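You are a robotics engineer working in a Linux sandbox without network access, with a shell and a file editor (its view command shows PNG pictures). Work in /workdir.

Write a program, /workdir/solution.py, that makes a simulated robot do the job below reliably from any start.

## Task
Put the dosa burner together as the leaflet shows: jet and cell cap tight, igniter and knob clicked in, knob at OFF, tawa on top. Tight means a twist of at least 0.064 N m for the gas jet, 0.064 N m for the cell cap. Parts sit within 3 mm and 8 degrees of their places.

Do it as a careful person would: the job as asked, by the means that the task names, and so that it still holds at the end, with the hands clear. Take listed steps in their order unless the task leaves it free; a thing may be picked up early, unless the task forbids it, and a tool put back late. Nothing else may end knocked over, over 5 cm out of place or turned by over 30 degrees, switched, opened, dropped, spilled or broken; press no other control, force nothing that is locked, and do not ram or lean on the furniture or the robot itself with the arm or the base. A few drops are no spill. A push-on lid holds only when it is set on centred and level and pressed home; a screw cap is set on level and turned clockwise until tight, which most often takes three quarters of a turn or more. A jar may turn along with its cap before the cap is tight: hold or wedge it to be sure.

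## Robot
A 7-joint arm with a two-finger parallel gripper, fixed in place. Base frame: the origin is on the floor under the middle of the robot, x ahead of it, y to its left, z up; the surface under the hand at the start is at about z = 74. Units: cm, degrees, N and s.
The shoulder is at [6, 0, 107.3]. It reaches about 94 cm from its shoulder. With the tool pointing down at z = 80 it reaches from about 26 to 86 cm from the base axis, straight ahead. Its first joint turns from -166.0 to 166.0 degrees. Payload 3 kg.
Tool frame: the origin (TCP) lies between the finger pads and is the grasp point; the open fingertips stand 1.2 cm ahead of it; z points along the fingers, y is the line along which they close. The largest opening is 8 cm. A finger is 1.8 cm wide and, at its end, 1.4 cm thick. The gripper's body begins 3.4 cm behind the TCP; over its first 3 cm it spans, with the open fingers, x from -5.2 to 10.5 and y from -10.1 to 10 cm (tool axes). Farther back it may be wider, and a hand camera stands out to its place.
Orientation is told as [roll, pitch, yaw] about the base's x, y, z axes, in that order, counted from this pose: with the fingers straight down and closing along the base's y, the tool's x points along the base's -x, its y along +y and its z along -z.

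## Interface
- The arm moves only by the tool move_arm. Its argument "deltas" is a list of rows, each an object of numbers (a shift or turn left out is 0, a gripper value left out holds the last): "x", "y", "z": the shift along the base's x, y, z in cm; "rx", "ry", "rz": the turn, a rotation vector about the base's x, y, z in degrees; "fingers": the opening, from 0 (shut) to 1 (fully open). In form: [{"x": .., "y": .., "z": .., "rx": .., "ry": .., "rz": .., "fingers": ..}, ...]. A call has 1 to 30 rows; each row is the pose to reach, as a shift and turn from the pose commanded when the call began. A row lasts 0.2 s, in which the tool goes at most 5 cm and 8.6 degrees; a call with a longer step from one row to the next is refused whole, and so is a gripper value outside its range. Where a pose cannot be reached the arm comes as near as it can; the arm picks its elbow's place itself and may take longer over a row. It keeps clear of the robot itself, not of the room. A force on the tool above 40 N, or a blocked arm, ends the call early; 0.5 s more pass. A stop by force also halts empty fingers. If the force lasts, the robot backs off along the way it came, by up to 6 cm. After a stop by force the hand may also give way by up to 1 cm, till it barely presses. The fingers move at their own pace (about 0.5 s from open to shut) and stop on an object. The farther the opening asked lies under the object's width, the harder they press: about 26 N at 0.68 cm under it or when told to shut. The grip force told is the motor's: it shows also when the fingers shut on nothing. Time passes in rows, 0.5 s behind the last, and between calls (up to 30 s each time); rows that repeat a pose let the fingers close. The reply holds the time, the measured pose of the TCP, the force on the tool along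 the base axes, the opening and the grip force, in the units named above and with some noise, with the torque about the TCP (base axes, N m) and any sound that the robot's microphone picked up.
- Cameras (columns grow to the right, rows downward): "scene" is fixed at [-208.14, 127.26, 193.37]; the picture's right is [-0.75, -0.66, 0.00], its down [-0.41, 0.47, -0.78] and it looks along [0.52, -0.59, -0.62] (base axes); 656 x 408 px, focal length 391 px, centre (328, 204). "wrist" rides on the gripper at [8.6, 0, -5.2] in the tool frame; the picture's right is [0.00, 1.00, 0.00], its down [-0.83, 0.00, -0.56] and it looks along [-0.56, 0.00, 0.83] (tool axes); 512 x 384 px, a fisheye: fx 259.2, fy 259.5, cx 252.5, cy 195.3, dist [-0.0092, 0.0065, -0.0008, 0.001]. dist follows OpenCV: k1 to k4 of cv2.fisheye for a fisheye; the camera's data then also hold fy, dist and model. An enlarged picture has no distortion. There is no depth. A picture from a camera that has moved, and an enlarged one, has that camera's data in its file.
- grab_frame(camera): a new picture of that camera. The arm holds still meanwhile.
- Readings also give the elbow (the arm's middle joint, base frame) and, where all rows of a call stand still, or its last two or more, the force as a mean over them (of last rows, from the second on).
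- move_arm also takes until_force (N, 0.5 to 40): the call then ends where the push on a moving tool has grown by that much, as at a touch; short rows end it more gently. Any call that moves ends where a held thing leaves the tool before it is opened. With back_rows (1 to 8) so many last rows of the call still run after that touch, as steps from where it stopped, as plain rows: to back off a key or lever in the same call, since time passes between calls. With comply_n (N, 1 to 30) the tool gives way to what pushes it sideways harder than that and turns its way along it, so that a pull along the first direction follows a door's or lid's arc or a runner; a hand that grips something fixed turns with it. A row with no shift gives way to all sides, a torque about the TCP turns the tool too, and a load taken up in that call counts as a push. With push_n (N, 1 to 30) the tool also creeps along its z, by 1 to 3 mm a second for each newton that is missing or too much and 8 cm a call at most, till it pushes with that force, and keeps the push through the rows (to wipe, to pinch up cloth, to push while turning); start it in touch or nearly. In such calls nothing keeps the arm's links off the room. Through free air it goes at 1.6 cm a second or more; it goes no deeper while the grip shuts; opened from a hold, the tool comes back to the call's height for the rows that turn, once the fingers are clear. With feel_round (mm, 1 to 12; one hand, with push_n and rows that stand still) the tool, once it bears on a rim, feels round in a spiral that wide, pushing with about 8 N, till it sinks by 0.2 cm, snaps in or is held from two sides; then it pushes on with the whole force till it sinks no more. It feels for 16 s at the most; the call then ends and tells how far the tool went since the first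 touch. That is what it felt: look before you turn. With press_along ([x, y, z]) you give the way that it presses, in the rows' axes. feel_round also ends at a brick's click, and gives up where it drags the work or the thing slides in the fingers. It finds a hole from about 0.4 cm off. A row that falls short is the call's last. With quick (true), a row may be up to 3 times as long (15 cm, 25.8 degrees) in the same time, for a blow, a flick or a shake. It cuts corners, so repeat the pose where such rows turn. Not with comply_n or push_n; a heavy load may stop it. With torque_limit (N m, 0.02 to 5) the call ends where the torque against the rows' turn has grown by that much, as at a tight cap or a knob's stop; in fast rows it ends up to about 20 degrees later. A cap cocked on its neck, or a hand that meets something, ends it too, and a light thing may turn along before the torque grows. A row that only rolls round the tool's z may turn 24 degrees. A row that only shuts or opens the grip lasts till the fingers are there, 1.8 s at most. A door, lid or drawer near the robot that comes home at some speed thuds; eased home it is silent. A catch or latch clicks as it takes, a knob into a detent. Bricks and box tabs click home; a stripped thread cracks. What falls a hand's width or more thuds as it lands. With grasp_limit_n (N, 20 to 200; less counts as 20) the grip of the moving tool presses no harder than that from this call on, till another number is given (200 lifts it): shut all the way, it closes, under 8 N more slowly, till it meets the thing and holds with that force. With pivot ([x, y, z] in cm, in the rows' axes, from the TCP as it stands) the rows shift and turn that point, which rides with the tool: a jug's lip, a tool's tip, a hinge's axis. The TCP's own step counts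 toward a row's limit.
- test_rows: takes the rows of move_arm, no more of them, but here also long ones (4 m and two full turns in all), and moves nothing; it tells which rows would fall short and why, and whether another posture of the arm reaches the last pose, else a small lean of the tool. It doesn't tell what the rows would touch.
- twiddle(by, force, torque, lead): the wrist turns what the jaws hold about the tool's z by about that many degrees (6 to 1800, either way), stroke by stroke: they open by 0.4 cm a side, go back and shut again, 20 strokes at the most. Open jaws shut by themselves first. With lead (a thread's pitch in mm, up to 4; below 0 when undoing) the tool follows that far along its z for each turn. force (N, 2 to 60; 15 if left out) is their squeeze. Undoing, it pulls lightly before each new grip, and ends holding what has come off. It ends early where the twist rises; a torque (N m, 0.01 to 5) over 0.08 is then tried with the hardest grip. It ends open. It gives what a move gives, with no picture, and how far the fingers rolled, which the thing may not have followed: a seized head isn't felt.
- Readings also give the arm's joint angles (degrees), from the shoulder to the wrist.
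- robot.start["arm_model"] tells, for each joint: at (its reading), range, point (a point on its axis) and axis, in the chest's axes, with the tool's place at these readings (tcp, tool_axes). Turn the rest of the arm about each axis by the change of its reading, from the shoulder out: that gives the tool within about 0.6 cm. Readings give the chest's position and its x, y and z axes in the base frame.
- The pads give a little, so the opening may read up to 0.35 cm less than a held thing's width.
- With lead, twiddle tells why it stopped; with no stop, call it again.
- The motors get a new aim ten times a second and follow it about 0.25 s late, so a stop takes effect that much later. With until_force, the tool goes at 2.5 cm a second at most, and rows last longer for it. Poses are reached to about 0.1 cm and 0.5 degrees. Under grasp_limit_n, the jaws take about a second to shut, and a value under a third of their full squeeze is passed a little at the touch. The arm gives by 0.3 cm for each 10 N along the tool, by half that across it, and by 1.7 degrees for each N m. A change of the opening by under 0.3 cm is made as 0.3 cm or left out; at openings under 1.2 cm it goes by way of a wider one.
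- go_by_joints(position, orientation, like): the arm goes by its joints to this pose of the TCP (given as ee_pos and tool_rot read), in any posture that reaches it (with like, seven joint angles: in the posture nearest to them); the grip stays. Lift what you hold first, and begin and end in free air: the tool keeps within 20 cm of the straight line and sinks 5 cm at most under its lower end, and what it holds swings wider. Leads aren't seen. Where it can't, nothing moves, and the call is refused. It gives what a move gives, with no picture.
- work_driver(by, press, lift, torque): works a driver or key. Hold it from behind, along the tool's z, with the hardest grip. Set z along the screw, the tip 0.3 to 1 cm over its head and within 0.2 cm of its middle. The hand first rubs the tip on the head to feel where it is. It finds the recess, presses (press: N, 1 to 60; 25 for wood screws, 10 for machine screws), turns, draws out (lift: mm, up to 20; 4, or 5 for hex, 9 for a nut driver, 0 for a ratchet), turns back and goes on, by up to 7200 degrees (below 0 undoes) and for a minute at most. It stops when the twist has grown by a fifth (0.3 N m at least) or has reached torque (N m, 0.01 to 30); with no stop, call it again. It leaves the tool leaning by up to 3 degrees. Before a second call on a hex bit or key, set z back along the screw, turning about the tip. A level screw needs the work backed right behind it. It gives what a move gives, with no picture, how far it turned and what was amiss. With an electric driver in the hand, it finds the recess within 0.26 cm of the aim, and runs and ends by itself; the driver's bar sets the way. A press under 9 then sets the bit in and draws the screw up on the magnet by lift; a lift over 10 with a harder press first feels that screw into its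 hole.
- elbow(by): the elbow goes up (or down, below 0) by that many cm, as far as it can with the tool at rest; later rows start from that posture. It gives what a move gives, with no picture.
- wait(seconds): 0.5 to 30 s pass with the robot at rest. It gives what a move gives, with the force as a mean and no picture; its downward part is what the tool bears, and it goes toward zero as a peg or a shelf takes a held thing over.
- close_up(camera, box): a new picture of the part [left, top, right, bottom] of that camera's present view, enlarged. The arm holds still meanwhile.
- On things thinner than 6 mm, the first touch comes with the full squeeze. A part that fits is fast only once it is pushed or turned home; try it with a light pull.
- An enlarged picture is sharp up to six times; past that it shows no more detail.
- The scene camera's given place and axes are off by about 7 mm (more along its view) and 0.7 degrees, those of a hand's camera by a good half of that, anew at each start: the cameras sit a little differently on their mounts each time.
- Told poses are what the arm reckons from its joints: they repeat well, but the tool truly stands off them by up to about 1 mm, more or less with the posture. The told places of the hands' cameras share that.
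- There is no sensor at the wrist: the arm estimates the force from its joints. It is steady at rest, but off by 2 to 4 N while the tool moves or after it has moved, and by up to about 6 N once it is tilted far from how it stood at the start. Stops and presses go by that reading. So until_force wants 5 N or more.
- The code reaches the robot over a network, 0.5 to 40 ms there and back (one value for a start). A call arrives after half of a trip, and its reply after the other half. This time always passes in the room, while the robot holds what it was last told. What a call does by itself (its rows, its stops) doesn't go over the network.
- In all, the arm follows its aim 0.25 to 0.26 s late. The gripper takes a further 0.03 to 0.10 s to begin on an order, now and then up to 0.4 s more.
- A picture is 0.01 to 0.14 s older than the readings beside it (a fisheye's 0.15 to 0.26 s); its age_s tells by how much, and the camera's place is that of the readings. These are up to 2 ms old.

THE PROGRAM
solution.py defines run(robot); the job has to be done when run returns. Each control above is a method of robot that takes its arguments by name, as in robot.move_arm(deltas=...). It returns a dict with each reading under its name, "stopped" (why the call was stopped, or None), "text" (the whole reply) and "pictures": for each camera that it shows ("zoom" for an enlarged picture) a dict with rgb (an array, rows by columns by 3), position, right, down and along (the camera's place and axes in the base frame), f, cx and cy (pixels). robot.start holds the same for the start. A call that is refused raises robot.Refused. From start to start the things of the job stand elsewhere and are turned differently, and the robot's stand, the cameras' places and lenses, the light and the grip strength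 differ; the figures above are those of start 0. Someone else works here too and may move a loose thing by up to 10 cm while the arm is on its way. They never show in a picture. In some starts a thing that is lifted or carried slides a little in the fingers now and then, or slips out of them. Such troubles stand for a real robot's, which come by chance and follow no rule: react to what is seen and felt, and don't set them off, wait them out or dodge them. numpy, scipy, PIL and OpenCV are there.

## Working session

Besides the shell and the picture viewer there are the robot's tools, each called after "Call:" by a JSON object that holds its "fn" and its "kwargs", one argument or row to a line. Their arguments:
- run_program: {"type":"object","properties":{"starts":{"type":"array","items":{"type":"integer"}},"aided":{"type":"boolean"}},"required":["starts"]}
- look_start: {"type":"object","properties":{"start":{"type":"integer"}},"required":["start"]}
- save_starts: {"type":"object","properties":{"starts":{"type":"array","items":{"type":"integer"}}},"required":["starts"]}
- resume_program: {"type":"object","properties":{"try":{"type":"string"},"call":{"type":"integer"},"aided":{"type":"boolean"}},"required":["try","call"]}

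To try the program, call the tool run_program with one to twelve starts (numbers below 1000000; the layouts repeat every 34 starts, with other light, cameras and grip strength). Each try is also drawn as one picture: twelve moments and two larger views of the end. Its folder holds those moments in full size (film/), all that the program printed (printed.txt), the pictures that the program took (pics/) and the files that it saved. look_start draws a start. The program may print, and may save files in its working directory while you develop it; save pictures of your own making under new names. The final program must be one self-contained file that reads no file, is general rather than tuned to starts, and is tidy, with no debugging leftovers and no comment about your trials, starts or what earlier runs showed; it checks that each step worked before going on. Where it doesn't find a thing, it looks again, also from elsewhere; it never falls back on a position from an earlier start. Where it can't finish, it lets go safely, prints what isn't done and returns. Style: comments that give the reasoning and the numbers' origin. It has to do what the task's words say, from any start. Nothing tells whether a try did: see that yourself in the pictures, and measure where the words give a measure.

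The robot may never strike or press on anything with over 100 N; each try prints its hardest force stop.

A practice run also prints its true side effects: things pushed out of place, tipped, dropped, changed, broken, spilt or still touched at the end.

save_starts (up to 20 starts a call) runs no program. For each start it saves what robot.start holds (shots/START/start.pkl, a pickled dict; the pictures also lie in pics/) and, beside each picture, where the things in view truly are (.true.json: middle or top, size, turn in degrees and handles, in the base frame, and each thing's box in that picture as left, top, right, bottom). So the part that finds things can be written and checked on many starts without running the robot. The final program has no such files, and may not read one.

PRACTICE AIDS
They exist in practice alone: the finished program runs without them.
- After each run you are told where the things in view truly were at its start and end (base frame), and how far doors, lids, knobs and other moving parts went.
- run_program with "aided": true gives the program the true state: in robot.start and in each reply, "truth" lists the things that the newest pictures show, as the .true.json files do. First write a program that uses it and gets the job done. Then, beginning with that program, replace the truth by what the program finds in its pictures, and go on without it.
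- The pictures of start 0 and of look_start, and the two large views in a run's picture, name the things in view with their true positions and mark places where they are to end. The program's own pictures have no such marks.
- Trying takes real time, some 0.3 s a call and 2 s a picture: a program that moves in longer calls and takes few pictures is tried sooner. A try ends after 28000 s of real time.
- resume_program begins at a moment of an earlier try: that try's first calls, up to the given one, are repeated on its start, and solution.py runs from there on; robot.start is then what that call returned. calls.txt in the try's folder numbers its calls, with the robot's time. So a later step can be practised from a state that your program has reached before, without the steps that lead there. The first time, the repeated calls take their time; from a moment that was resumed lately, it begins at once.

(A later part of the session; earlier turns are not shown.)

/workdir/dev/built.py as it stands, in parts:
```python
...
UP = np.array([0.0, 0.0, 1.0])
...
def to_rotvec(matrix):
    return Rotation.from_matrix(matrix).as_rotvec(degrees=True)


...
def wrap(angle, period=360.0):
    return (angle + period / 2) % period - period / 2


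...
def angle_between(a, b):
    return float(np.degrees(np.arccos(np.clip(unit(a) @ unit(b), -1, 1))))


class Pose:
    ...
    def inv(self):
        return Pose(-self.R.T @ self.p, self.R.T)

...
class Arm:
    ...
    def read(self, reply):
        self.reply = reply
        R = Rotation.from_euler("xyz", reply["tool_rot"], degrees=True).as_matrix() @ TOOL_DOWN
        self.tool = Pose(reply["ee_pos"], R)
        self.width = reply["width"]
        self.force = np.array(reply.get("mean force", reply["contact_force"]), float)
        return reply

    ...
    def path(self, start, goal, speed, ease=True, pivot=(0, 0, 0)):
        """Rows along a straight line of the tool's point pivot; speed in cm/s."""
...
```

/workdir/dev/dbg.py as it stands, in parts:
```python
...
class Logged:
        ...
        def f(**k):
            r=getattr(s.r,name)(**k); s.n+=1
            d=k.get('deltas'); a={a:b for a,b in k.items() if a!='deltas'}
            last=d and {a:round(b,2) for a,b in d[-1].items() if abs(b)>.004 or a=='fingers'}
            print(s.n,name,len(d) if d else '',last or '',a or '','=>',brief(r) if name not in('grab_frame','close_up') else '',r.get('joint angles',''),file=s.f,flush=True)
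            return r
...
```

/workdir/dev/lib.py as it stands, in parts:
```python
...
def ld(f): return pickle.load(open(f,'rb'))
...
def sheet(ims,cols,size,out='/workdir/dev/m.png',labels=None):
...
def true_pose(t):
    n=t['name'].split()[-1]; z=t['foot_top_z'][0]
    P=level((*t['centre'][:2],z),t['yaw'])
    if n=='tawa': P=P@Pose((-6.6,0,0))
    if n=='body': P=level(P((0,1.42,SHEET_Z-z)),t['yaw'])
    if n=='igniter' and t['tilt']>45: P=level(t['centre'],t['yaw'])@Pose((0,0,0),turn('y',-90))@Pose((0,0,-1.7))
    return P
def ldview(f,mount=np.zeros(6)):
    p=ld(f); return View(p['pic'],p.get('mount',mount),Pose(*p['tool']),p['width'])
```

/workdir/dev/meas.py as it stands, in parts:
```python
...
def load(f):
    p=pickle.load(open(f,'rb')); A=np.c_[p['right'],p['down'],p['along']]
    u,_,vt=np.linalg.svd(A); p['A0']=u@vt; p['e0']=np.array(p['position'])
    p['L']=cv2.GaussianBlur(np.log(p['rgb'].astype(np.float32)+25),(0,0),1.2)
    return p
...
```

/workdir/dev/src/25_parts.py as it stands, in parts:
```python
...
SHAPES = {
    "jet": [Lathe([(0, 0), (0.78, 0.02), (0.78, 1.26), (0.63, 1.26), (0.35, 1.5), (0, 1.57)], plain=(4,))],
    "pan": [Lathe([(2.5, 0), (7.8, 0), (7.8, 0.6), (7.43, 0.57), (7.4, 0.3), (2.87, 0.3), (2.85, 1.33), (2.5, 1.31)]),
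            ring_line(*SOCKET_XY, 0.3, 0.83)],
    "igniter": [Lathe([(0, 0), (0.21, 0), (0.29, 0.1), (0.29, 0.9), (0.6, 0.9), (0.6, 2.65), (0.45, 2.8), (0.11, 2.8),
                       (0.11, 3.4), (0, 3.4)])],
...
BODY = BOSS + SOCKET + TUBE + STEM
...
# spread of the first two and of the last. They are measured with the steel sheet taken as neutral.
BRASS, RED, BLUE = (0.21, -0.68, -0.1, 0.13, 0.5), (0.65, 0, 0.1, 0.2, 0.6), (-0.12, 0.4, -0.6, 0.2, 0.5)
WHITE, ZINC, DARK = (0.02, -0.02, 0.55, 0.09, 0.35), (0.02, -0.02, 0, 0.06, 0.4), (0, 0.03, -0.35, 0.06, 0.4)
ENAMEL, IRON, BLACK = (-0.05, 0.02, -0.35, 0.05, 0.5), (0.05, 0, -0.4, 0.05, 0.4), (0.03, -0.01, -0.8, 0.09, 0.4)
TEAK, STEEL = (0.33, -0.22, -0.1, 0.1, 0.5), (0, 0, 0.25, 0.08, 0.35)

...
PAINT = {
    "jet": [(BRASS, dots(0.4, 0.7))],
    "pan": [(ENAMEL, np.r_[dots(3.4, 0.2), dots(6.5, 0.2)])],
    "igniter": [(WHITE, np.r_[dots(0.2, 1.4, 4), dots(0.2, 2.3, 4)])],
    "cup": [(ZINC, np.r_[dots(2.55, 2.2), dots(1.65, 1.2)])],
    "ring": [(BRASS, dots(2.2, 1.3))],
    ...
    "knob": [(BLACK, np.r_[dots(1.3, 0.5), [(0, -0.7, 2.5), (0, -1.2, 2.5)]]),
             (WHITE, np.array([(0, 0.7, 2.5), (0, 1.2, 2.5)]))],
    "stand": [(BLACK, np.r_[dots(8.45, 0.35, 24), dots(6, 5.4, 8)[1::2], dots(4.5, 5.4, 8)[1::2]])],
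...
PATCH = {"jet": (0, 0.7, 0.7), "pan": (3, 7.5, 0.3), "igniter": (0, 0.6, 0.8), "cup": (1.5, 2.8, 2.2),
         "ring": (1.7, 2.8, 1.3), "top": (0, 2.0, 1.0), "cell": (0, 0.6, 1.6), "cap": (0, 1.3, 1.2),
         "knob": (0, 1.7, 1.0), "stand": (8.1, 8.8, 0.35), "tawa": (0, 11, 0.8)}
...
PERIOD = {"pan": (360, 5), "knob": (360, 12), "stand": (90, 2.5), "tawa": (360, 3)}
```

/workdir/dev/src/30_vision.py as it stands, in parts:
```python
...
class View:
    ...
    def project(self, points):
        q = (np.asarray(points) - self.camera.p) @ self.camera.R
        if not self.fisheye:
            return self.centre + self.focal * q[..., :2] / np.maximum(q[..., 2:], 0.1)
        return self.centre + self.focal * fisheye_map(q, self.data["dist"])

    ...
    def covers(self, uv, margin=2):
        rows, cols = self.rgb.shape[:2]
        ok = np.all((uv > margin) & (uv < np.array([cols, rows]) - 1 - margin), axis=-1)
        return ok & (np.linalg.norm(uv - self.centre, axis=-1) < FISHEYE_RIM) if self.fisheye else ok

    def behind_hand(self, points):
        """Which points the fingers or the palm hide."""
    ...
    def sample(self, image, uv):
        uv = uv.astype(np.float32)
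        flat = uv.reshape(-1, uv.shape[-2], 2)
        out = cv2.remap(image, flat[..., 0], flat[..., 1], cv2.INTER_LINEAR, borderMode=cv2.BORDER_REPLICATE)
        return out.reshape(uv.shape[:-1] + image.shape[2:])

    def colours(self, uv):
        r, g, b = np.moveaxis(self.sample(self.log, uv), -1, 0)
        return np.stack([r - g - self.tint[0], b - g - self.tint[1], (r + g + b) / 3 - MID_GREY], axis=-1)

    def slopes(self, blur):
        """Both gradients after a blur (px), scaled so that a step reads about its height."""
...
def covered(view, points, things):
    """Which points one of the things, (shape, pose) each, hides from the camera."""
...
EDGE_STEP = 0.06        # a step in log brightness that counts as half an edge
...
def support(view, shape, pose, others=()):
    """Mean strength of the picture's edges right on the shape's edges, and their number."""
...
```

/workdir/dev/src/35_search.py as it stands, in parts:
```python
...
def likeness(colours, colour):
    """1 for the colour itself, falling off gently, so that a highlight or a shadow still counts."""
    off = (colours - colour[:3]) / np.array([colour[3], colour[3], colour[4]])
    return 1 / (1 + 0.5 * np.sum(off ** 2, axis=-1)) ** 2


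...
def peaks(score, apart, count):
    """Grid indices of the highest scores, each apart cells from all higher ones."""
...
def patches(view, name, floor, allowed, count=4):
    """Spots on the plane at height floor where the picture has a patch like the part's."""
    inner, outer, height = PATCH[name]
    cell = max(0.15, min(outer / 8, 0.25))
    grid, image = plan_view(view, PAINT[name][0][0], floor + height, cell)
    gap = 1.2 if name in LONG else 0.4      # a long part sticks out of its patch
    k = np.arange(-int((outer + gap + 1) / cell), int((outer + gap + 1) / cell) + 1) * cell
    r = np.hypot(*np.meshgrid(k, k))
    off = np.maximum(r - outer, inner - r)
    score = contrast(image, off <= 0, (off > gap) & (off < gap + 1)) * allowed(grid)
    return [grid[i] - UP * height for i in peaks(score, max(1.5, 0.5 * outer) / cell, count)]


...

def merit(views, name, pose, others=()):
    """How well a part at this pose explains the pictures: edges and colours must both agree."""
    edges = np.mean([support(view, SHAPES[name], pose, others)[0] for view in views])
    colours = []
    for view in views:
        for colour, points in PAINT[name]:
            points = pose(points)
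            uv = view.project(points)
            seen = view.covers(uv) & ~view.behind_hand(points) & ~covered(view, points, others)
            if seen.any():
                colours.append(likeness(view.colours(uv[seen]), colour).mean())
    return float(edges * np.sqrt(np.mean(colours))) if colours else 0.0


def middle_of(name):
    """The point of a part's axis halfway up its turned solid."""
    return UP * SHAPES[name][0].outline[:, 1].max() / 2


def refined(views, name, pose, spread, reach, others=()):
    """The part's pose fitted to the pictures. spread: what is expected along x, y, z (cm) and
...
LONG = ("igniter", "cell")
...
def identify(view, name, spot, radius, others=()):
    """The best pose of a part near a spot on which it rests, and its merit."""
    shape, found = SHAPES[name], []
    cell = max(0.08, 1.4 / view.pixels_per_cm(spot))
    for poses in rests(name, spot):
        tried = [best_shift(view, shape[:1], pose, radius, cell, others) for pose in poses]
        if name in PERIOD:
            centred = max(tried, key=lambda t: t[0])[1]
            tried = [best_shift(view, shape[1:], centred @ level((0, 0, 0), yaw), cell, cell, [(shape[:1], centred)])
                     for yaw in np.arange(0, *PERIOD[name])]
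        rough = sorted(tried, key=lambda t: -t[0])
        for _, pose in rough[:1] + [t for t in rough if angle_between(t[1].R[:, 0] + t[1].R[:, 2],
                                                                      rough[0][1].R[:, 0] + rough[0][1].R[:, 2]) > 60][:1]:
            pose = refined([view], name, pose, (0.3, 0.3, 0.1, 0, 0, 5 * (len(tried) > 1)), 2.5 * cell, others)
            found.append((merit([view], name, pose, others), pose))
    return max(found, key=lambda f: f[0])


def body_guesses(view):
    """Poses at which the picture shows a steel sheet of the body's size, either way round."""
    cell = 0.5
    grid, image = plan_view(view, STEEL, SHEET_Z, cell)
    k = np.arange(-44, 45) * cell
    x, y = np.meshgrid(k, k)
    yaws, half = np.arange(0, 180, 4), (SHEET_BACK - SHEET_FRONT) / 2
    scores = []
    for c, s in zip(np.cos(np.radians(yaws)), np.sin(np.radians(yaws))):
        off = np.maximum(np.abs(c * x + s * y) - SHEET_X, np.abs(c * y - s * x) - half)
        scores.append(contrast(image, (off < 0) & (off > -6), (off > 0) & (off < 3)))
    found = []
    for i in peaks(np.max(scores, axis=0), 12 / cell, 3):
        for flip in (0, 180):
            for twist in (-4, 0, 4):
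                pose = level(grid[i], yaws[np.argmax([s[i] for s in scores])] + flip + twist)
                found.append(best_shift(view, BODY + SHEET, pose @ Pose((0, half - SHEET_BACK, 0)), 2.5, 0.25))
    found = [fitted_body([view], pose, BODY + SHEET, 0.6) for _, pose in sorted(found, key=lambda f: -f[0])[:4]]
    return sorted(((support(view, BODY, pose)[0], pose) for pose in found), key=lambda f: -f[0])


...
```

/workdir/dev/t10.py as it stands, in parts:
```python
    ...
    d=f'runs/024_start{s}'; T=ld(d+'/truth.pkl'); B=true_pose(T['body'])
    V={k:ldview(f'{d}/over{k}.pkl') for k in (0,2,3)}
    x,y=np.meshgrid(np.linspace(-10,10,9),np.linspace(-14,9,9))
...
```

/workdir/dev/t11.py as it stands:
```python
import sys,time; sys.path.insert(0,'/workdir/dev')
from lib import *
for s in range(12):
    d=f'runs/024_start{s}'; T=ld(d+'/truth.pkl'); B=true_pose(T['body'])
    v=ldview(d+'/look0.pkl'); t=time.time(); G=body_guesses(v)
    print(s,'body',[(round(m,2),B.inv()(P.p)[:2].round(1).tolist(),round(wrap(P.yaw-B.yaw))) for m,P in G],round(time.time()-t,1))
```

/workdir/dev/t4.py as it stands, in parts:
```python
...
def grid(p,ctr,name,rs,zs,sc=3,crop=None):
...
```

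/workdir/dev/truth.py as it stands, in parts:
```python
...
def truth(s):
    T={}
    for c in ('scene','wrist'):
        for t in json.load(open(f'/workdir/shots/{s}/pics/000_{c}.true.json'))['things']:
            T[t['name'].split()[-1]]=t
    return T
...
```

```bash
cd /workdir && python3 - <<'E'
p='/workdir/dev/src/35_search.py'; s=open(p).read()
s=s.replace('''    return sorted(((support(view, BODY, pose)[0], pose) for pose in found), key=lambda f: -f[0])
''','''    return sorted(((support(view, BODY, pose)[0] * plainness(view, pose), pose) for pose in found), key=lambda f: -f[0])


def plainness(view, body):
    """The share of the sheet that is smooth, which a printed leaflet or a tiled floor is not."""
    points = body([(x, y, 0) for x in (-9, -7, -5, 5, 7, 9) for y in range(-7, 9)])
    uv = view.project(points)
    uv = uv[view.covers(uv) & ~view.behind_hand(points)]
    if len(uv) < 20:
        return 0.0
    dx, dy = (view.sample(slope, uv) for slope in view.slopes(1))
    return float(np.mean(np.sqrt(np.sum(dx ** 2 + dy ** 2, axis=-1)) < EDGE_STEP))


def tint_of(view, body):
    """The colour cast of light and camera, read off the bare steel."""
    points = body([(x, y, 0) for x in (-9, -6, 6, 9) for y in range(-8, 9, 2)])
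    uv = view.project(points)
    return view.tint + np.median(view.colours(uv[view.covers(uv) & ~view.behind_hand(points)]), axis=0)[:2]
''')
open(p,'w').write(s)
E
python3 dev/t11.py | cut -c1-150
cat > dev/t12.py <<'E'
import sys,time; sys.path.insert(0,'/workdir/dev')
from lib import *
R={}
for s in range(12):
    d=f'runs/024_start{s}'; T=ld(d+'/truth.pkl'); B=true_pose(T['body'])
    tint=tint_of(ldview(d+'/over2.pkl'),B)
    for k in (0,3):
        v=ldview(f'{d}/over{k}.pkl'); v.tint=tint
        for n in SHAPES:
            t=time.time(); P=true_pose(T[n]); c=P(middle_of(n))
            def allowed(g):
                q=B.inv()(g); return (np.abs(q[...,0])<55)&(np.abs(q[...,1])<30)&(np.abs(q[...,0])>12)
            F=[identify(v,n,p,1.0) for p in patches(v,n,75,allowed)]
            good=[(i,m,p) for i,(m,p) in enumerate(F) if np.linalg.norm(p(middle_of(n))-c)<1.3]
            bad=max([m for m,p in F if np.linalg.norm(p(middle_of(n))-c)>=1.3],default=0)
            here=(k==0)==(n in('tawa','cap','knob','cell'))
            if here:
                if good:
                    i,m,p=max(good,key=lambda g:g[1]); e=angle_between(p.R[:,2],P.R[:,2]) if n in LONG else abs(wrap(p.yaw-P.yaw,PERIOD[n][0])) if n in PERIOD else 0
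                    R.setdefault(n,[]).append(f'{m:.2f}/{bad:.2f}'+(f'#{i}' if i else '')+(f'<{e:.0f}>' if e>6 else ''))
                else: R.setdefault(n,[]).append(f'MISS/{bad:.2f}')
                R.setdefault('t',{})[n]=round(time.time()-t,1)
            else: R.setdefault('x'+n,[]).append(f'{bad:.2f}')
for k,v in sorted(R.items()): print(k,' '.join(v) if k!='t' else v)
E
time python3 dev/t12.py
```

```text
0 body [(0.53, [-0.1, -0.5], 0), (0.53, [-0.1, -0.5], 0), (0.5, [-0.5, -0.2], 2), (0.27, [-0.1, -2.2], -180)] 0.7
1 body [(0.67, [0.4, -0.2], 0), (0.67, [0.4, -0.2], 0), (0.66, [0.4, -0.2], 0), (0.26, [0.4, -1.6], -180)] 0.7
2 body [(0.53, [0.1, -0.2], 0), (0.53, [0.1, -0.2], 0), (0.43, [-0.1, -0.4], -3), (0.23, [0.1, -2.1], 180)] 0.7
3 body [(0.55, [-0.6, 0.0], 0), (0.55, [-0.6, 0.0], 0), (0.51, [-0.6, -0.1], -2), (0.27, [-0.6, -1.5], -180)] 0.7
4 body [(0.51, [-0.0, 0.2], 0), (0.51, [-0.0, 0.2], 0), (0.51, [-0.0, 0.2], 0), (0.15, [-16.4, -0.8], 9)] 0.7
5 body [(0.58, [0.5, 0.2], -1), (0.58, [0.5, 0.2], -1), (0.58, [0.5, 0.2], -1), (0.28, [0.8, 3.2], 175)] 0.7
6 body [(0.63, [0.3, -0.6], 0), (0.63, [0.4, -0.6], 0), (0.21, [33.8, -40.4], -89), (0.13, [33.7, -40.2], -94)] 0.6
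7 body [(0.54, [0.2, -0.3], -1), (0.5, [-0.0, -0.2], 0), (0.06, [20.7, 31.0], 87), (0.05, [20.1, 31.2], 85)] 0.6
8 body [(0.64, [0.4, 0.2], 0), (0.64, [0.4, 0.2], 0), (0.06, [17.7, 26.2], 96), (0.05, [25.3, 26.4], -88)] 0.6
9 body [(0.64, [-0.6, 0.2], 0), (0.63, [-0.6, 0.2], 0), (0.63, [-0.6, 0.2], 0), (0.29, [-0.6, -1.7], -180)] 0.6
10 body [(0.64, [0.2, 0.1], 0), (0.64, [0.2, 0.1], 0), (0.64, [0.2, 0.1], 0), (0.21, [35.3, -37.1], -84)] 0.6
11 body [(0.65, [-0.3, -0.1], 0), (0.64, [-0.3, -0.1], 0), (0.63, [-0.4, -0.1], -2), (0.3, [-0.3, -1.9], -180)] 0.7
cap 0.57/0.00 0.63/0.00 0.72/0.00#1 0.75/0.00#1 0.35/0.07 0.71/0.00#2 0.27/0.00 0.59/0.00#3 0.67/0.00#1 0.76/0.00 0.78/0.00#3 0.80/0.00
cell 0.52/0.16 0.63/0.18 0.45/0.16 0.55/0.18 0.48/0.10 0.50/0.11 0.59/0.15 0.42/0.20 0.59/0.16 0.68/0.18 0.65/0.19 0.63/0.19
cup 0.61/0.14 0.63/0.14 0.65/0.15 0.61/0.14 0.63/0.16 0.57/0.17 0.62/0.19 0.60/0.15 0.64/0.18 0.65/0.17 0.64/0.16 0.65/0.17
igniter 0.53/0.20#3 0.57/0.26#1<169> 0.40/0.19<40> 0.39/0.29<114> MISS/0.29 0.46/0.48<127> 0.62/0.30 0.53/0.22 0.31/0.49<154> 0.57/0.22#3 0.61/0.32<25> 0.48/0.30
jet 0.65/0.48 0.56/0.44 0.61/0.48#2 MISS/0.47 MISS/0.43 0.62/0.44#3 0.64/0.24#2 0.66/0.48#2 0.55/0.41#2 0.58/0.11 MISS/0.27 0.62/0.47
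knob 0.53/0.19 0.58/0.17 0.43/0.18 0.53/0.14 0.35/0.16 0.43/0.18<8> 0.57/0.27#1 0.37/0.45 0.55/0.27 0.35/0.18<12> 0.59/0.23 0.57/0.19
pan 0.49/0.15 0.51/0.16 0.40/0.12 0.51/0.19 0.44/0.18 0.39/0.19 0.53/0.20 0.41/0.13 0.50/0.17 0.52/0.18 0.56/0.16 0.40/0.16
ring 0.72/0.14 0.74/0.17 0.73/0.18 0.66/0.22 0.68/0.15 0.70/0.14 0.74/0.17 0.71/0.16 0.64/0.15 0.75/0.18 0.70/0.16 0.65/0.16
stand 0.46/0.13 0.51/0.12 0.46/0.17 0.52/0.12 0.45/0.11 0.41/0.12 0.52/0.11 0.53/0.13 0.55/0.13 0.60/0.14 0.63/0.12 0.62/0.12
t {'cell': 0.5, 'cap': 0.2, 'knob': 0.4, 'tawa': 0.6, 'jet': 0.3, 'pan': 0.6, 'igniter': 0.5, 'cup': 0.2, 'ring': 0.2, 'top': 0.1, 'stand': 1.9}
tawa 0.41/0.20 0.62/0.17 0.59/0.20 0.42/0.19 0.53/0.22<159> 0.60/0.22 0.62/0.23 0.49/0.23<179> 0.58/0.22 0.63/0.25 0.65/0.19 0.53/0.19
top 0.62/0.22 0.74/0.22 0.79/0.27 0.76/0.23 0.69/0.00 0.67/0.25#1 0.71/0.25 0.69/0.33 0.73/0.22 0.70/0.28#3 0.76/0.29 0.69/0.22
xcap 0.03 0.00 0.06 0.03 0.02 0.00 0.02 0.00 0.03 0.01 0.02 0.01
xcell 0.14 0.13 0.16 0.16 0.13 0.15 0.19 0.16 0.13 0.15 0.15 0.08
xcup 0.26 0.22 0.34 0.22 0.19 0.26 0.26 0.35 0.18 0.41 0.34 0.28
xigniter 0.41 0.48 0.44 0.41 0.43 0.48 0.47 0.44 0.37 0.51 0.54 0.65
xjet 0.12 0.05 0.11 0.15 0.11 0.13 0.24 0.00 0.22 0.16 0.15 0.14
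xknob 0.22 0.21 0.27 0.26 0.23 0.20 0.26 0.24 0.24 0.27 0.29 0.28
xpan 0.08 0.09 0.09 0.07 0.10 0.08 0.11 0.09 0.11 0.08 0.09 0.10
xring 0.00 0.00 0.02 0.02 0.00 0.00 0.00 0.04 0.04 0.00 0.04 0.00
xstand 0.16 0.14 0.16 0.12 0.17 0.14 0.17 0.20 0.16 0.16 0.18 0.14
xtawa 0.10 0.05 0.12 0.12 0.07 0.09 0.09 0.13 0.09 0.10 0.10 0.12
xtop 0.22 0.33 0.22 0.24 0.25 0.27 0.30 0.20 0.29 0.29 0.34 0.29
real	2m14.140s
user	2m11.872s
sys	0m2.562s
```

```bash
cd /workdir && cat > dev/t13.py <<'E'
import sys,time; sys.path.insert(0,'/workdir/dev')
from lib import *
ims=[];L=[]
for n,k in (('igniter',3),('jet',3),('cap',0),('knob',0)):
  for s in range(12):
    d=f'runs/024_start{s}'; T=ld(d+'/truth.pkl'); v=ldview(f'{d}/over{k}.pkl')
    u,w=v.project(true_pose(T[n])(middle_of(n))).astype(int); r=26
    im=np.pad(v.rgb,((r,r),(r,r),(0,0)))[w:w+2*r,u:u+2*r,::-1]
    ims.append(cv2.resize(im,None,fx=3,fy=3,interpolation=cv2.INTER_CUBIC)); L.append(s)
sheet(ims,12,130,labels=L)
E
python3 dev/t13.py; ls runs/*/*ign*.pkl runs/*/*ign*.jpg | tail -12
```

```text
runs/014_start0/d006_ign.jpg
runs/014_start0/d007_ign.jpg
runs/014_start0/d008_ign.jpg
runs/015_start0/d001_ign.jpg
runs/015_start0/d002_in_igniter.jpg
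runs/015_start0/d003_in_igniter.jpg
runs/015_start0/in_igniter_1.pkl
runs/015_start0/in_igniter_2.pkl
runs/016_start0/d001_in_igniter.jpg
runs/016_start0/d002_in_igniter.jpg
runs/016_start0/in_igniter_0.pkl
runs/016_start0/in_igniter_1.pkl
```

View /workdir/dev/m.png

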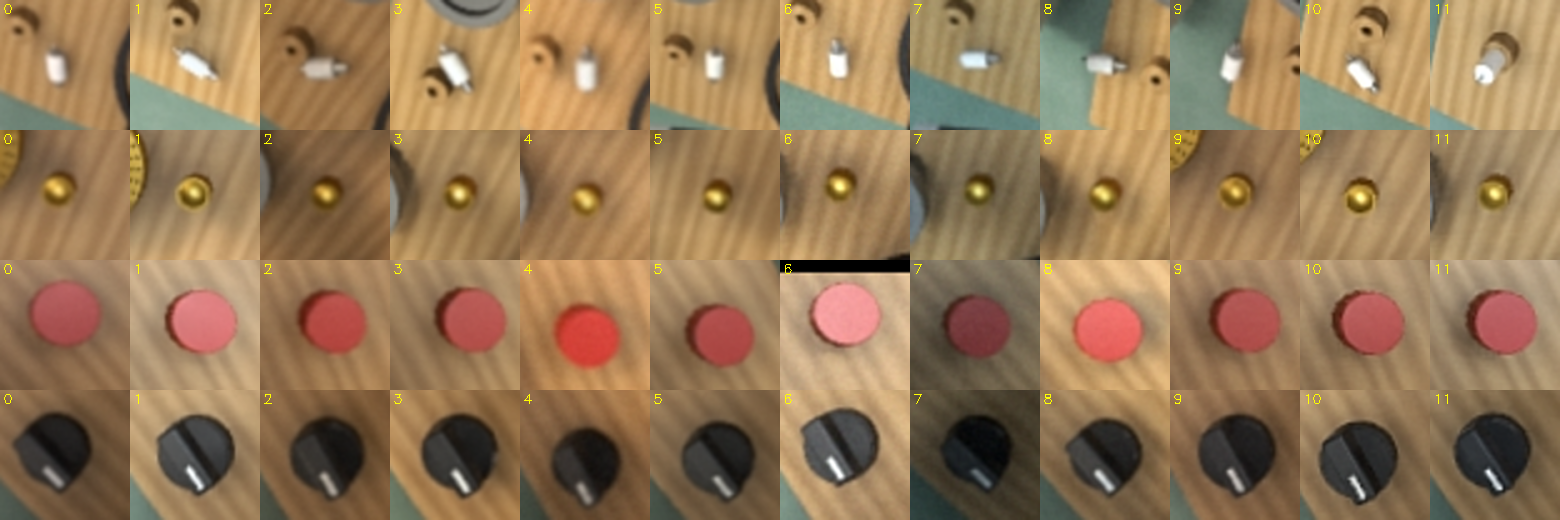

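```bash
cd /workdir && python3 - <<'E'
p='/workdir/dev/src/35_search.py'; s=open(p).read()
a=s.index('def merit('); b=s.index('def middle_of')
s=s[:a]+'''def colour_fit(view, name, pose, others=()):
    """How like the part's colours the picture is where this pose puts them."""
    fits = []
    for colour, points in PAINT[name]:
        points = pose(points)
        uv = view.project(points)
        seen = view.covers(uv) & ~view.behind_hand(points) & ~covered(view, points, others)
        if seen.any():
            fits.append(likeness(view.colours(uv[seen]), colour).mean())
    return float(np.sqrt(np.mean(fits))) if fits else 0.5


def merit(views, name, pose, others=()):
    """How well a part at this pose explains the pictures: edges and colours must both agree."""
    return float(np.mean([support(view, SHAPES[name], pose, others)[0] * colour_fit(view, name, pose, others)
                          for view in views]))


'''+s[b:]
a=s.index('        rough = sorted(tried'); b=s.index('    return max(found, key=lambda f: f[0])')
s=s[:a]+'''        ranked = [pose for score, pose in sorted(tried, key=lambda t: -t[0] * colour_fit(view, name, t[1]))]
        unlike = [pose for pose in ranked if np.linalg.norm(to_rotvec(pose.R @ ranked[0].R.T)) > 100]
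        for pose in ranked[:1] + unlike[:1]:        # a part's two ends may look much alike
            pose = refined([view], name, pose, (0.3, 0.3, 0.1, 0, 0, 5 * (len(tried) > 1)), 2.5 * cell, others)
            found.append((merit([view], name, pose, others), pose))
'''+s[b:]
s=s.replace('''    return [grid[i] - UP * height for i in peaks(score, max(1.5, 0.5 * outer) / cell, count)]''',
'''    return [(score[i], grid[i] - UP * height) for i in peaks(score, max(2.5, outer) / cell, count)]''')
s=s.replace('"""Spots on the plane at height floor where the picture has a patch like the part\'s."""','"""Contrast and spot, on the plane at height floor, of the patches that look like the part."""')
open(p,'w').write(s)
p='/workdir/dev/src/25_parts.py'; s=open(p).read()
s=s.replace('(0.65, 0, 0.1, 0.2, 0.6)','(0.7, 0, 0.1, 0.28, 0.7)').replace('(0.02, -0.02, 0.55, 0.09, 0.35)','(0.02, -0.02, 0.45, 0.1, 0.45)')
s=s.replace('(WHITE, np.array([(0, 0.7','(MARK, np.array([(0, 0.7').replace('TEAK, STEEL = (0.33, -0.22, -0.1, 0.1, 0.5), (0, 0, 0.25, 0.08, 0.35)','TEAK, STEEL, MARK = (0.36, -0.22, -0.1, 0.08, 0.5), (0, 0, 0.25, 0.08, 0.35), (0, 0, 0.2, 0.12, 0.6)')
open(p,'w').write(s)
p='/workdir/dev/t12.py'; s=open(p).read()
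s=s.replace("for n in SHAPES:","for n in sys.argv[1:] or SHAPES:")
s=s.replace("q=B.inv()(g); return (np.abs(q[...,0])<55)&(np.abs(q[...,1])<30)&(np.abs(q[...,0])>12)",
"""q=B.inv()(g); ok=(np.abs(q[...,0])<55)&(np.abs(q[...,1])<30)&(np.abs(q[...,0])>12)
                for o in SHAPES:
                    if PATCH[o][1]>PATCH[n][1] and o!='stand': ok&=np.linalg.norm((g-true_pose(T[o]).p)[...,:2],axis=-1)>PATCH[o][1]+.5
                return ok""")
s=s.replace("F=[identify(v,n,p,1.0) for p in patches(v,n,75,allowed)]","F=[(m*np.sqrt(k),P2) for k,p in patches(v,n,75,allowed) for m,P2 in [identify(v,n,p,1.2)]]")
open(p,'w').write(s)
E
time python3 dev/t12.py
```

```text
cap 0.45/0.06 0.47/0.06 0.67/0.05 0.65/0.04 0.35/0.05 0.66/0.05 0.16/0.06 0.47/0.03 0.64/0.06 0.64/0.06 0.67/0.06 0.71/0.06
cell 0.39/0.08 0.52/0.09 0.35/0.06 0.41/0.05 0.40/0.04 0.38/0.06 0.43/0.07 0.32/0.09 0.45/0.05 0.59/0.04 0.57/0.05 0.55/0.08
cup 0.53/0.08 0.51/0.08 0.56/0.06 0.51/0.05 0.54/0.06 0.47/0.08 0.51/0.05 0.50/0.10 0.54/0.10 0.56/0.05 0.54/0.06 0.55/0.06
igniter 0.45/0.18 0.45/0.18<156> 0.53/0.11<98> 0.42/0.20<93> 0.45/0.21<8> 0.38/0.34 0.52/0.26 0.45/0.37<12> 0.47/0.38<95> 0.50/0.17 0.50/0.27<25> 0.39/0.24
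jet 0.52/0.16 0.43/0.12 0.47/0.01 0.46/0.01 0.35/0.02 0.46/0.07 0.49/0.19 0.51/0.12 0.40/0.14 0.47/0.26 0.45/0.22 0.51/0.23
knob 0.50/0.15 0.36/0.12 0.36/0.12<13> 0.41/0.09 0.35/0.10 0.48/0.13 0.29/0.13#1 0.34/0.25 0.43/0.16 0.46/0.12 0.48/0.17 0.43/0.14<11>
pan 0.38/0.05 0.40/0.04 0.29/0.03 0.39/0.05 0.34/0.04 0.35/0.05 0.41/0.05 0.31/0.04 0.33/0.05 0.43/0.06 0.46/0.06 0.26/0.04
ring 0.64/0.06 0.64/0.06 0.64/0.07 0.58/0.08 0.61/0.05 0.61/0.05 0.65/0.06 0.63/0.04 0.49/0.05 0.68/0.06 0.61/0.07 0.53/0.05
stand 0.29/0.05 0.31/0.03 0.27/0.07 0.31/0.04 0.27/0.04 0.21/0.03 0.33/0.03 0.33/0.04 0.39/0.04 0.42/0.05 0.42/0.04 0.40/0.04
t {'cell': 0.4, 'cap': 0.2, 'knob': 0.4, 'tawa': 0.6, 'jet': 0.3, 'pan': 0.6, 'igniter': 0.5, 'cup': 0.1, 'ring': 0.1, 'top': 0.1, 'stand': 1.7}
tawa 0.27/0.05 0.45/0.04 0.44/0.03 0.31/0.03 0.40/0.05 0.44/0.03 0.44/0.04 0.35/0.04<179> 0.42/0.05 0.46/0.03 0.47/0.03 0.43/0.04<163>
top 0.49/0.11 0.60/0.12 0.65/0.10 0.65/0.08 0.57/0.08 0.52/0.13 0.56/0.08 0.56/0.08 0.38/0.09 0.34/0.09 0.67/0.09 0.38/0.05
xcap 0.02 0.02 0.03 0.03 0.04 0.03 0.02 0.08 0.03 0.03 0.03 0.03
xcell 0.05 0.06 0.05 0.05 0.04 0.08 0.08 0.09 0.05 0.05 0.06 0.06
xcup 0.12 0.10 0.18 0.10 0.10 0.14 0.11 0.18 0.12 0.25 0.17 0.12
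xigniter 0.42 0.34 0.33 0.34 0.30 0.33 0.37 0.37 0.33 0.35 0.46 0.44
xjet 0.03 0.02 0.06 0.04 0.03 0.04 0.07 0.00 0.06 0.04 0.05 0.05
xknob 0.17 0.14 0.19 0.18 0.17 0.12 0.19 0.20 0.20 0.19 0.24 0.21
xpan 0.02 0.01 0.00 0.00 0.03 0.02 0.00 0.02 0.03 0.00 0.00 0.00
xring 0.06 0.00 0.00 0.00 0.07 0.00 0.10 0.06 0.01 0.03 0.06 0.06
xstand 0.03 0.02 0.04 0.02 0.03 0.03 0.03 0.06 0.03 0.03 0.03 0.04
xtawa 0.02 0.01 0.02 0.03 0.02 0.02 0.02 0.03 0.02 0.02 0.02 0.03
xtop 0.10 0.18 0.10 0.12 0.10 0.13 0.19 0.07 0.15 0.15 0.17 0.15
real	1m51.530s
user	1m49.708s
sys	0m2.179s
```

```bash
cd /workdir && cat dev/exp6.py | head -40; grep -h -o "heard[^|]*" runs/*/printed.txt runs/*/log.txt 2>/dev/null | sort | uniq -c; grep -h "^tw" runs/018_start0/printed.txt runs/019_start0/printed.txt runs/020_start0/printed.txt | cut -c1-420 | tail -3; cat dev/exp11.py | head -30
```

```text
def lying(c,yaw): return level(c,yaw)@Pose((0,0,0),turn('y',-90))@Pose((0,0,-1.85))
def test(arm,poses):
    a=arm.aim
    rows=[dict(zip(("x","y","z","rx","ry","rz"),map(float,np.r_[p.p-a.p,to_rotvec(p.R@a.R.T)]))) for p in poses]
    return arm.robot.test_rows(deltas=rows)['text'][:90].replace('\n','|')
def run(robot):
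    arm=Arm(robot); B,W=restore(arm,S0); yaw=B.yaw+90
    S=SHAPES['igniter']; mid=np.array([0,0,1.85]); L=lying(B((0,-12.3,.6)),yaw).moved([.167,-.26,0])
    v=arm.close_up(L(mid),3); L,x,s=fit(v,S,L,[.4,.4,E_,E_,E_,6],[.3,.2,.1,.05,.03],pivot=mid); print('lying',x,s)
    b=45
    for r in (36,42,50,58):
        for tw in (-30,-15,15,30):
            G=tool_pose(np.r_[6+r*.707,r*.707,82.8],45+tw,b); print(r,tw,test(arm,[tool_pose(G.p+[0,0,8],45),G.raised(6),G,G.raised(10)]))
    for r in (55,65,75):
        for tw in (-90,90,120,150,180):
            G=tool_pose(np.r_[6+r*.707,r*.707,84],45+tw,-b); print(r,tw,round(stretch(G),1),test(arm,[tool_pose(G.p+[0,0,10],45+tw/2),tool_pose(G.p+[0,0,10],45+tw),G.raised(10),G]))
    T=tool_pose(np.zeros(3),bearing(-L.R[:,2]),b); G=T.moved(L((0,0,2.1))-UP*.5-T((.9,0,TIP)))
    print('room',clearance(G,2.4,obst(B,W,'igniter')))
    arm.move(G.raised(6)); arm.move(G.raised(1),speed=8); arm.move(G,speed=2); arm.settle(); say('at',arm); H=arm.tool.inv()@L; print(arm.reply['joint angles'])
    arm.grip(0); say('grip',arm); arm.wait(); inhand(arm,'igniter',H,(.1,.1,.1,3,3,3))
    arm.move(G.raised(12)); 
    pts=obst(B,W,'igniter'); C=[]
    for y in range(0,360,10):
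        G=level(B((*SOCKET_XY,.45)),y)@H.inv(); tw=lean_and_yaw(G)[1]-azimuth(G.p); print(y,round(tw),reachable(G),round(clearance(G,2.0,pts),2))
        if 60<tw<140: C.append((G,0))
    room,G=best_pose(C,2.0,pts,.6); print(room,lean_and_yaw(G))
    arm.move(tool_pose(G.p+UP*10,lean_and_yaw(G)[1]),G.raised(10)); arm.move(G.raised(1),speed=10); arm.settle(); say('hover',arm); print(arm.reply['joint angles']); H2=inhand(arm,'igniter',H,(.1,.1,.1,3,3,3))
    show(arm.close_up(B((*SOCKET_XY,2)),2.5),[(SOCKET,B),(S,arm.tool@H)],'over')
    print(arm.lower(1.1,5,.3)); say('low',arm); arm.wait(); print('foot',B.inv()((arm.tool@H).p))
    arm.grip(2.0); arm.move(arm.aim.raised(3),speed=4); arm.wait(); show(arm.close_up(B((*SOCKET_XY,2)),2.5),[(SOCKET,B)],'stood'); tr(arm,B)
    arm.move(arm.aim.raised(6)); G=tool_pose(B((*SOCKET_XY,2.9+TIP)),yaw)
    arm.move(G.raised(6),width=.6); arm.move(G.raised(1.6),speed=8); arm.settle();  show(arm.close_up(B((*SOCKET_XY,2)),2.5),[(SOCKET,B)],'above')
    print(arm.lower(1.8,5,.4)); say('low',arm); arm.wait(); print('shoulder',B.inv()(arm.tool((0,0,TIP))))
    arm.follow([arm.aim]*10,push_n=28); say('push',arm); print('shoulder',B.inv()(arm.tool((0,0,TIP))))
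    arm.move(arm.aim.raised(5),speed=6); arm.wait(); show(arm.close_up(B((*SOCKET_XY,2)),2.5),[(SOCKET,B),(S,B.moved(B.R@[0,4.25,.1]))],'done'); tr(arm,B)
      1 heard: snap
tw time: 539.5 | ee_pos: [36.69, 37.06, 82.63] | tool_rot: [-0.6, 0.0, 45.1] | contact_force: [0.9, 0.9, -0.5] | mean force: [0.46, 0.77, -0.61] | moment: [-0.12, -0.03, 0.21] | width: 4.3 | finger_force: 0.1 | fingers rolled: 360.0 | strokes: 4
tw time: 569.1 | ee_pos: [36.65, 37.04, 82.49] | tool_rot: [-0.7, -0.4, -45.5] | contact_force: [-0.5, -0.2, 0.6] | mean force: [-0.73, -0.22, 0.41] | moment: [0.04, -0.18, 0.08] | width: 4.34 | finger_force: 0.0 | fingers rolled: 288.0 | strokes: 4 | stopped: the twist at the wrist rose to the torque asked for
tw time: 581.5 | ee_pos: [36.67, 37.04, 82.49] | tool_rot: [-0.7, -0.5, -67.5] | contact_force: [0.7, 1.0, -0.1] | mean force: [0.64, 0.86, -0.06] | moment: [-0.13, 0.0, 0.1] | width: 4.44 | finger_force: 0.0 | fingers rolled: 11.0 | strokes: 2 | stopped: the twist at the wrist rose to the torque asked for
def run(robot):
    robot=Logged(robot)
    arm=Arm(robot); B,_=restore(arm,S0); T=truths(robot.start); P=true_pose(T['tawa']); S=SHAPES['tawa']
    def look(P):
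        G=tool_pose(P((13,0,22)),P.yaw+180)
        travel(arm,G,width=4.4); arm.rest()
        P=true_pose(truths(robot.grab_frame(camera='wrist'))['tawa']); P=level(np.r_[P.p[:2],75],P.yaw)
        v=arm.close_up(cloud(S,P),1); P,x,s=fit(v,S,P,[.5,.5,E_,E_,E_,3],[.4,.3,.2,.1,.05,.05]); print('fit',x,s); return P
    for tag,pt,pitch in (('handle deep',HANDLE((0,0,1.2))-UP*.2,0),('strap',np.array([12.9,0,1.35]),-5),('handle mid',HANDLE((0,0,2.5))-UP*.2,8)):
        P=look(P); G=tool_pose(P(pt),P.yaw+180,pitch); print('==',tag)
        arm.move(G.raised(3),speed=12); arm.rest(); F0=arm.force; M0=np.array(arm.reply['moment']); print('stop',arm.follow(arm.path(arm.aim,G,2),until_force=6)); arm.wait(); print('short',arm.tool.p-G.p)
        arm.grip(0); arm.wait(); print('width',arm.width); show(arm.picture(),[],'g')
        up=0
        for i in range(9):
            why=arm.follow(arm.path(arm.aim,arm.aim.raised(1.5),2)); arm.wait(); up+=1.5
            t=truths(robot.grab_frame(camera='wrist')).get('tawa')
            print(up,why,'w',arm.width,'F',(arm.force-F0)@arm.tool.R,'M',(np.array(arm.reply['moment'])-M0)@arm.tool.R,t and (t['tilt'],t['foot_top_z'],arm.tool.inv()(t['handles'][0])))
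            if why: break
        show(arm.picture(),[],'up')
        if not why: arm.follow(arm.path(arm.aim,arm.aim.raised(-up),3),until_force=15)
        arm.grip(4.4); arm.move(arm.aim.raised(10))
```

```bash
cd /workdir && grep -h -E "^(36|42) " runs/015_start0/printed.txt runs/016_start0/printed.txt | head -8; grep -h -i "feel\|push_n" runs/*/log.txt 2>/dev/null | head -3; grep -h "^push" runs/016_start0/printed.txt | cut -c1-500; python3 - <<'E'
import pickle
s=pickle.load(open('/workdir/shots/0/start.pkl','rb')); print(s.keys()); print(s['arm_model'])
E
```

```text
36 45 every row is in reach
36 55 would fall short: row 2, 3 (row 2: joint 4 at its end (1 is at the shoulder); short by 1.1 cm and 30.0 degrees; no clear posture reaches the last pose from here; it does with the tool turned by [-6.0, -6.0, -12.0] degrees about the base axes)
36 62 would fall short: row 2, 3 (row 2: joint 5, 7 at its end (1 is at the shoulder); short by 0.4 cm and 9.0 degrees; no clear posture reaches the last pose from here; it does with the tool turned by [-5.0, -5.0, -13.0] degrees about the base axes)
42 45 every row is in reach
42 55 would fall short: row 3 (row 3: joint 5 at its end (1 is at the shoulder); short by 3.9 cm and 0.0 degrees; no clear posture reaches the last pose from here; it does with the tool turned by [-6.0, -6.0, -12.0] degrees about the base axes)
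42 62 would fall short: row 2, 3 (row 2: joint 5 at its end (1 is at the shoulder); short by 0.2 cm and 4.0 degrees; no clear posture reaches the last pose from here; it does with the tool turned by [-5.0, -5.0, -13.0] degrees about the base axes)
36 -30 would fall short: row 2, 3, 4 (row 2: joint 4, 6 at its end (1 is at the shoulder); short 
36 -15 would fall short: row 2, 3, 4 (row 2: the arm would meet the robot's body; short by 0.4 cm
8 move_arm 10  {'push_n': 28} => time: 634.9 | ee_pos: [46.91, 26.98, 83.45] | tool_rot: [-0.2, -0.1, 135.3] | contact_force: [-9.0, -4.7, 27.9] | mean force: [-6.83, -3.49, 21.04] | moment: [-0.15, -0.15, 0.28] | width: 0.0 | finger_force: 20.4 | stops so far: 1, the hardest at 53 N [52.0, 16.7, -17.1, 139.0, 11.7, 25.4, -110.3]
push time: 310.7 | ee_pos: [53.49, 43.85, 85.27] | tool_rot: [0.1, -0.2, 45.1] | contact_force: [-5.6, -1.2, 27.6] | mean force: [-4.75, -0.86, 24.31] | moment: [-0.19, -0.02, 0.1] | width: 0.59 | finger_force: 0.1 | heard: snap
dict_keys(['stopped', 'text', 'time', 'ee_pos', 'tool_rot', 'contact_force', 'moment', 'width', 'finger_force', 'joint angles', 'elbow', 'chest position', 'chest axes', 'pictures', 'arm_model'])
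{'at': [11.49, -21.21, 0.61, 140.17, 0.29, 61.0, 11.89], 'range': [[-164.0, 164.0], [-99.0, 99.0], [-164.0, 164.0], [6.0, 174.0], [-164.0, 164.0], [-33.0, 179.0], [-209.0, 119.0]], 'point': [[6.0, 0.0, 0.0], [6.0, 0.0, 0.0], [-5.2, -2.28, 29.46], [2.31, -0.66, 32.44], [39.09, 7.15, 21.07], [39.09, 7.15, 21.07], [47.71, 8.97, 10.38]], 'axis': [[0.0, 0.0, 1.0], [-0.1991, 0.98, 0.0], [-0.3546, -0.0721, 0.9323], [-0.2089, 0.9779, -0.0039], [0.8561, 0.1809, -0.4842], [-0.2064, 0.9785, 0.0006], [0.0006, 0.0008, -1.0]], 'slides': [False, False, False, False, False, False, False], 'tcp': [47.71, 8.98, 0.38], 'tool_axes': [[-1.0, -0.0004, -0.0006], [-0.0004, 1.0, 0.0008], [0.0006, 0.0008, -1.0]]}
```

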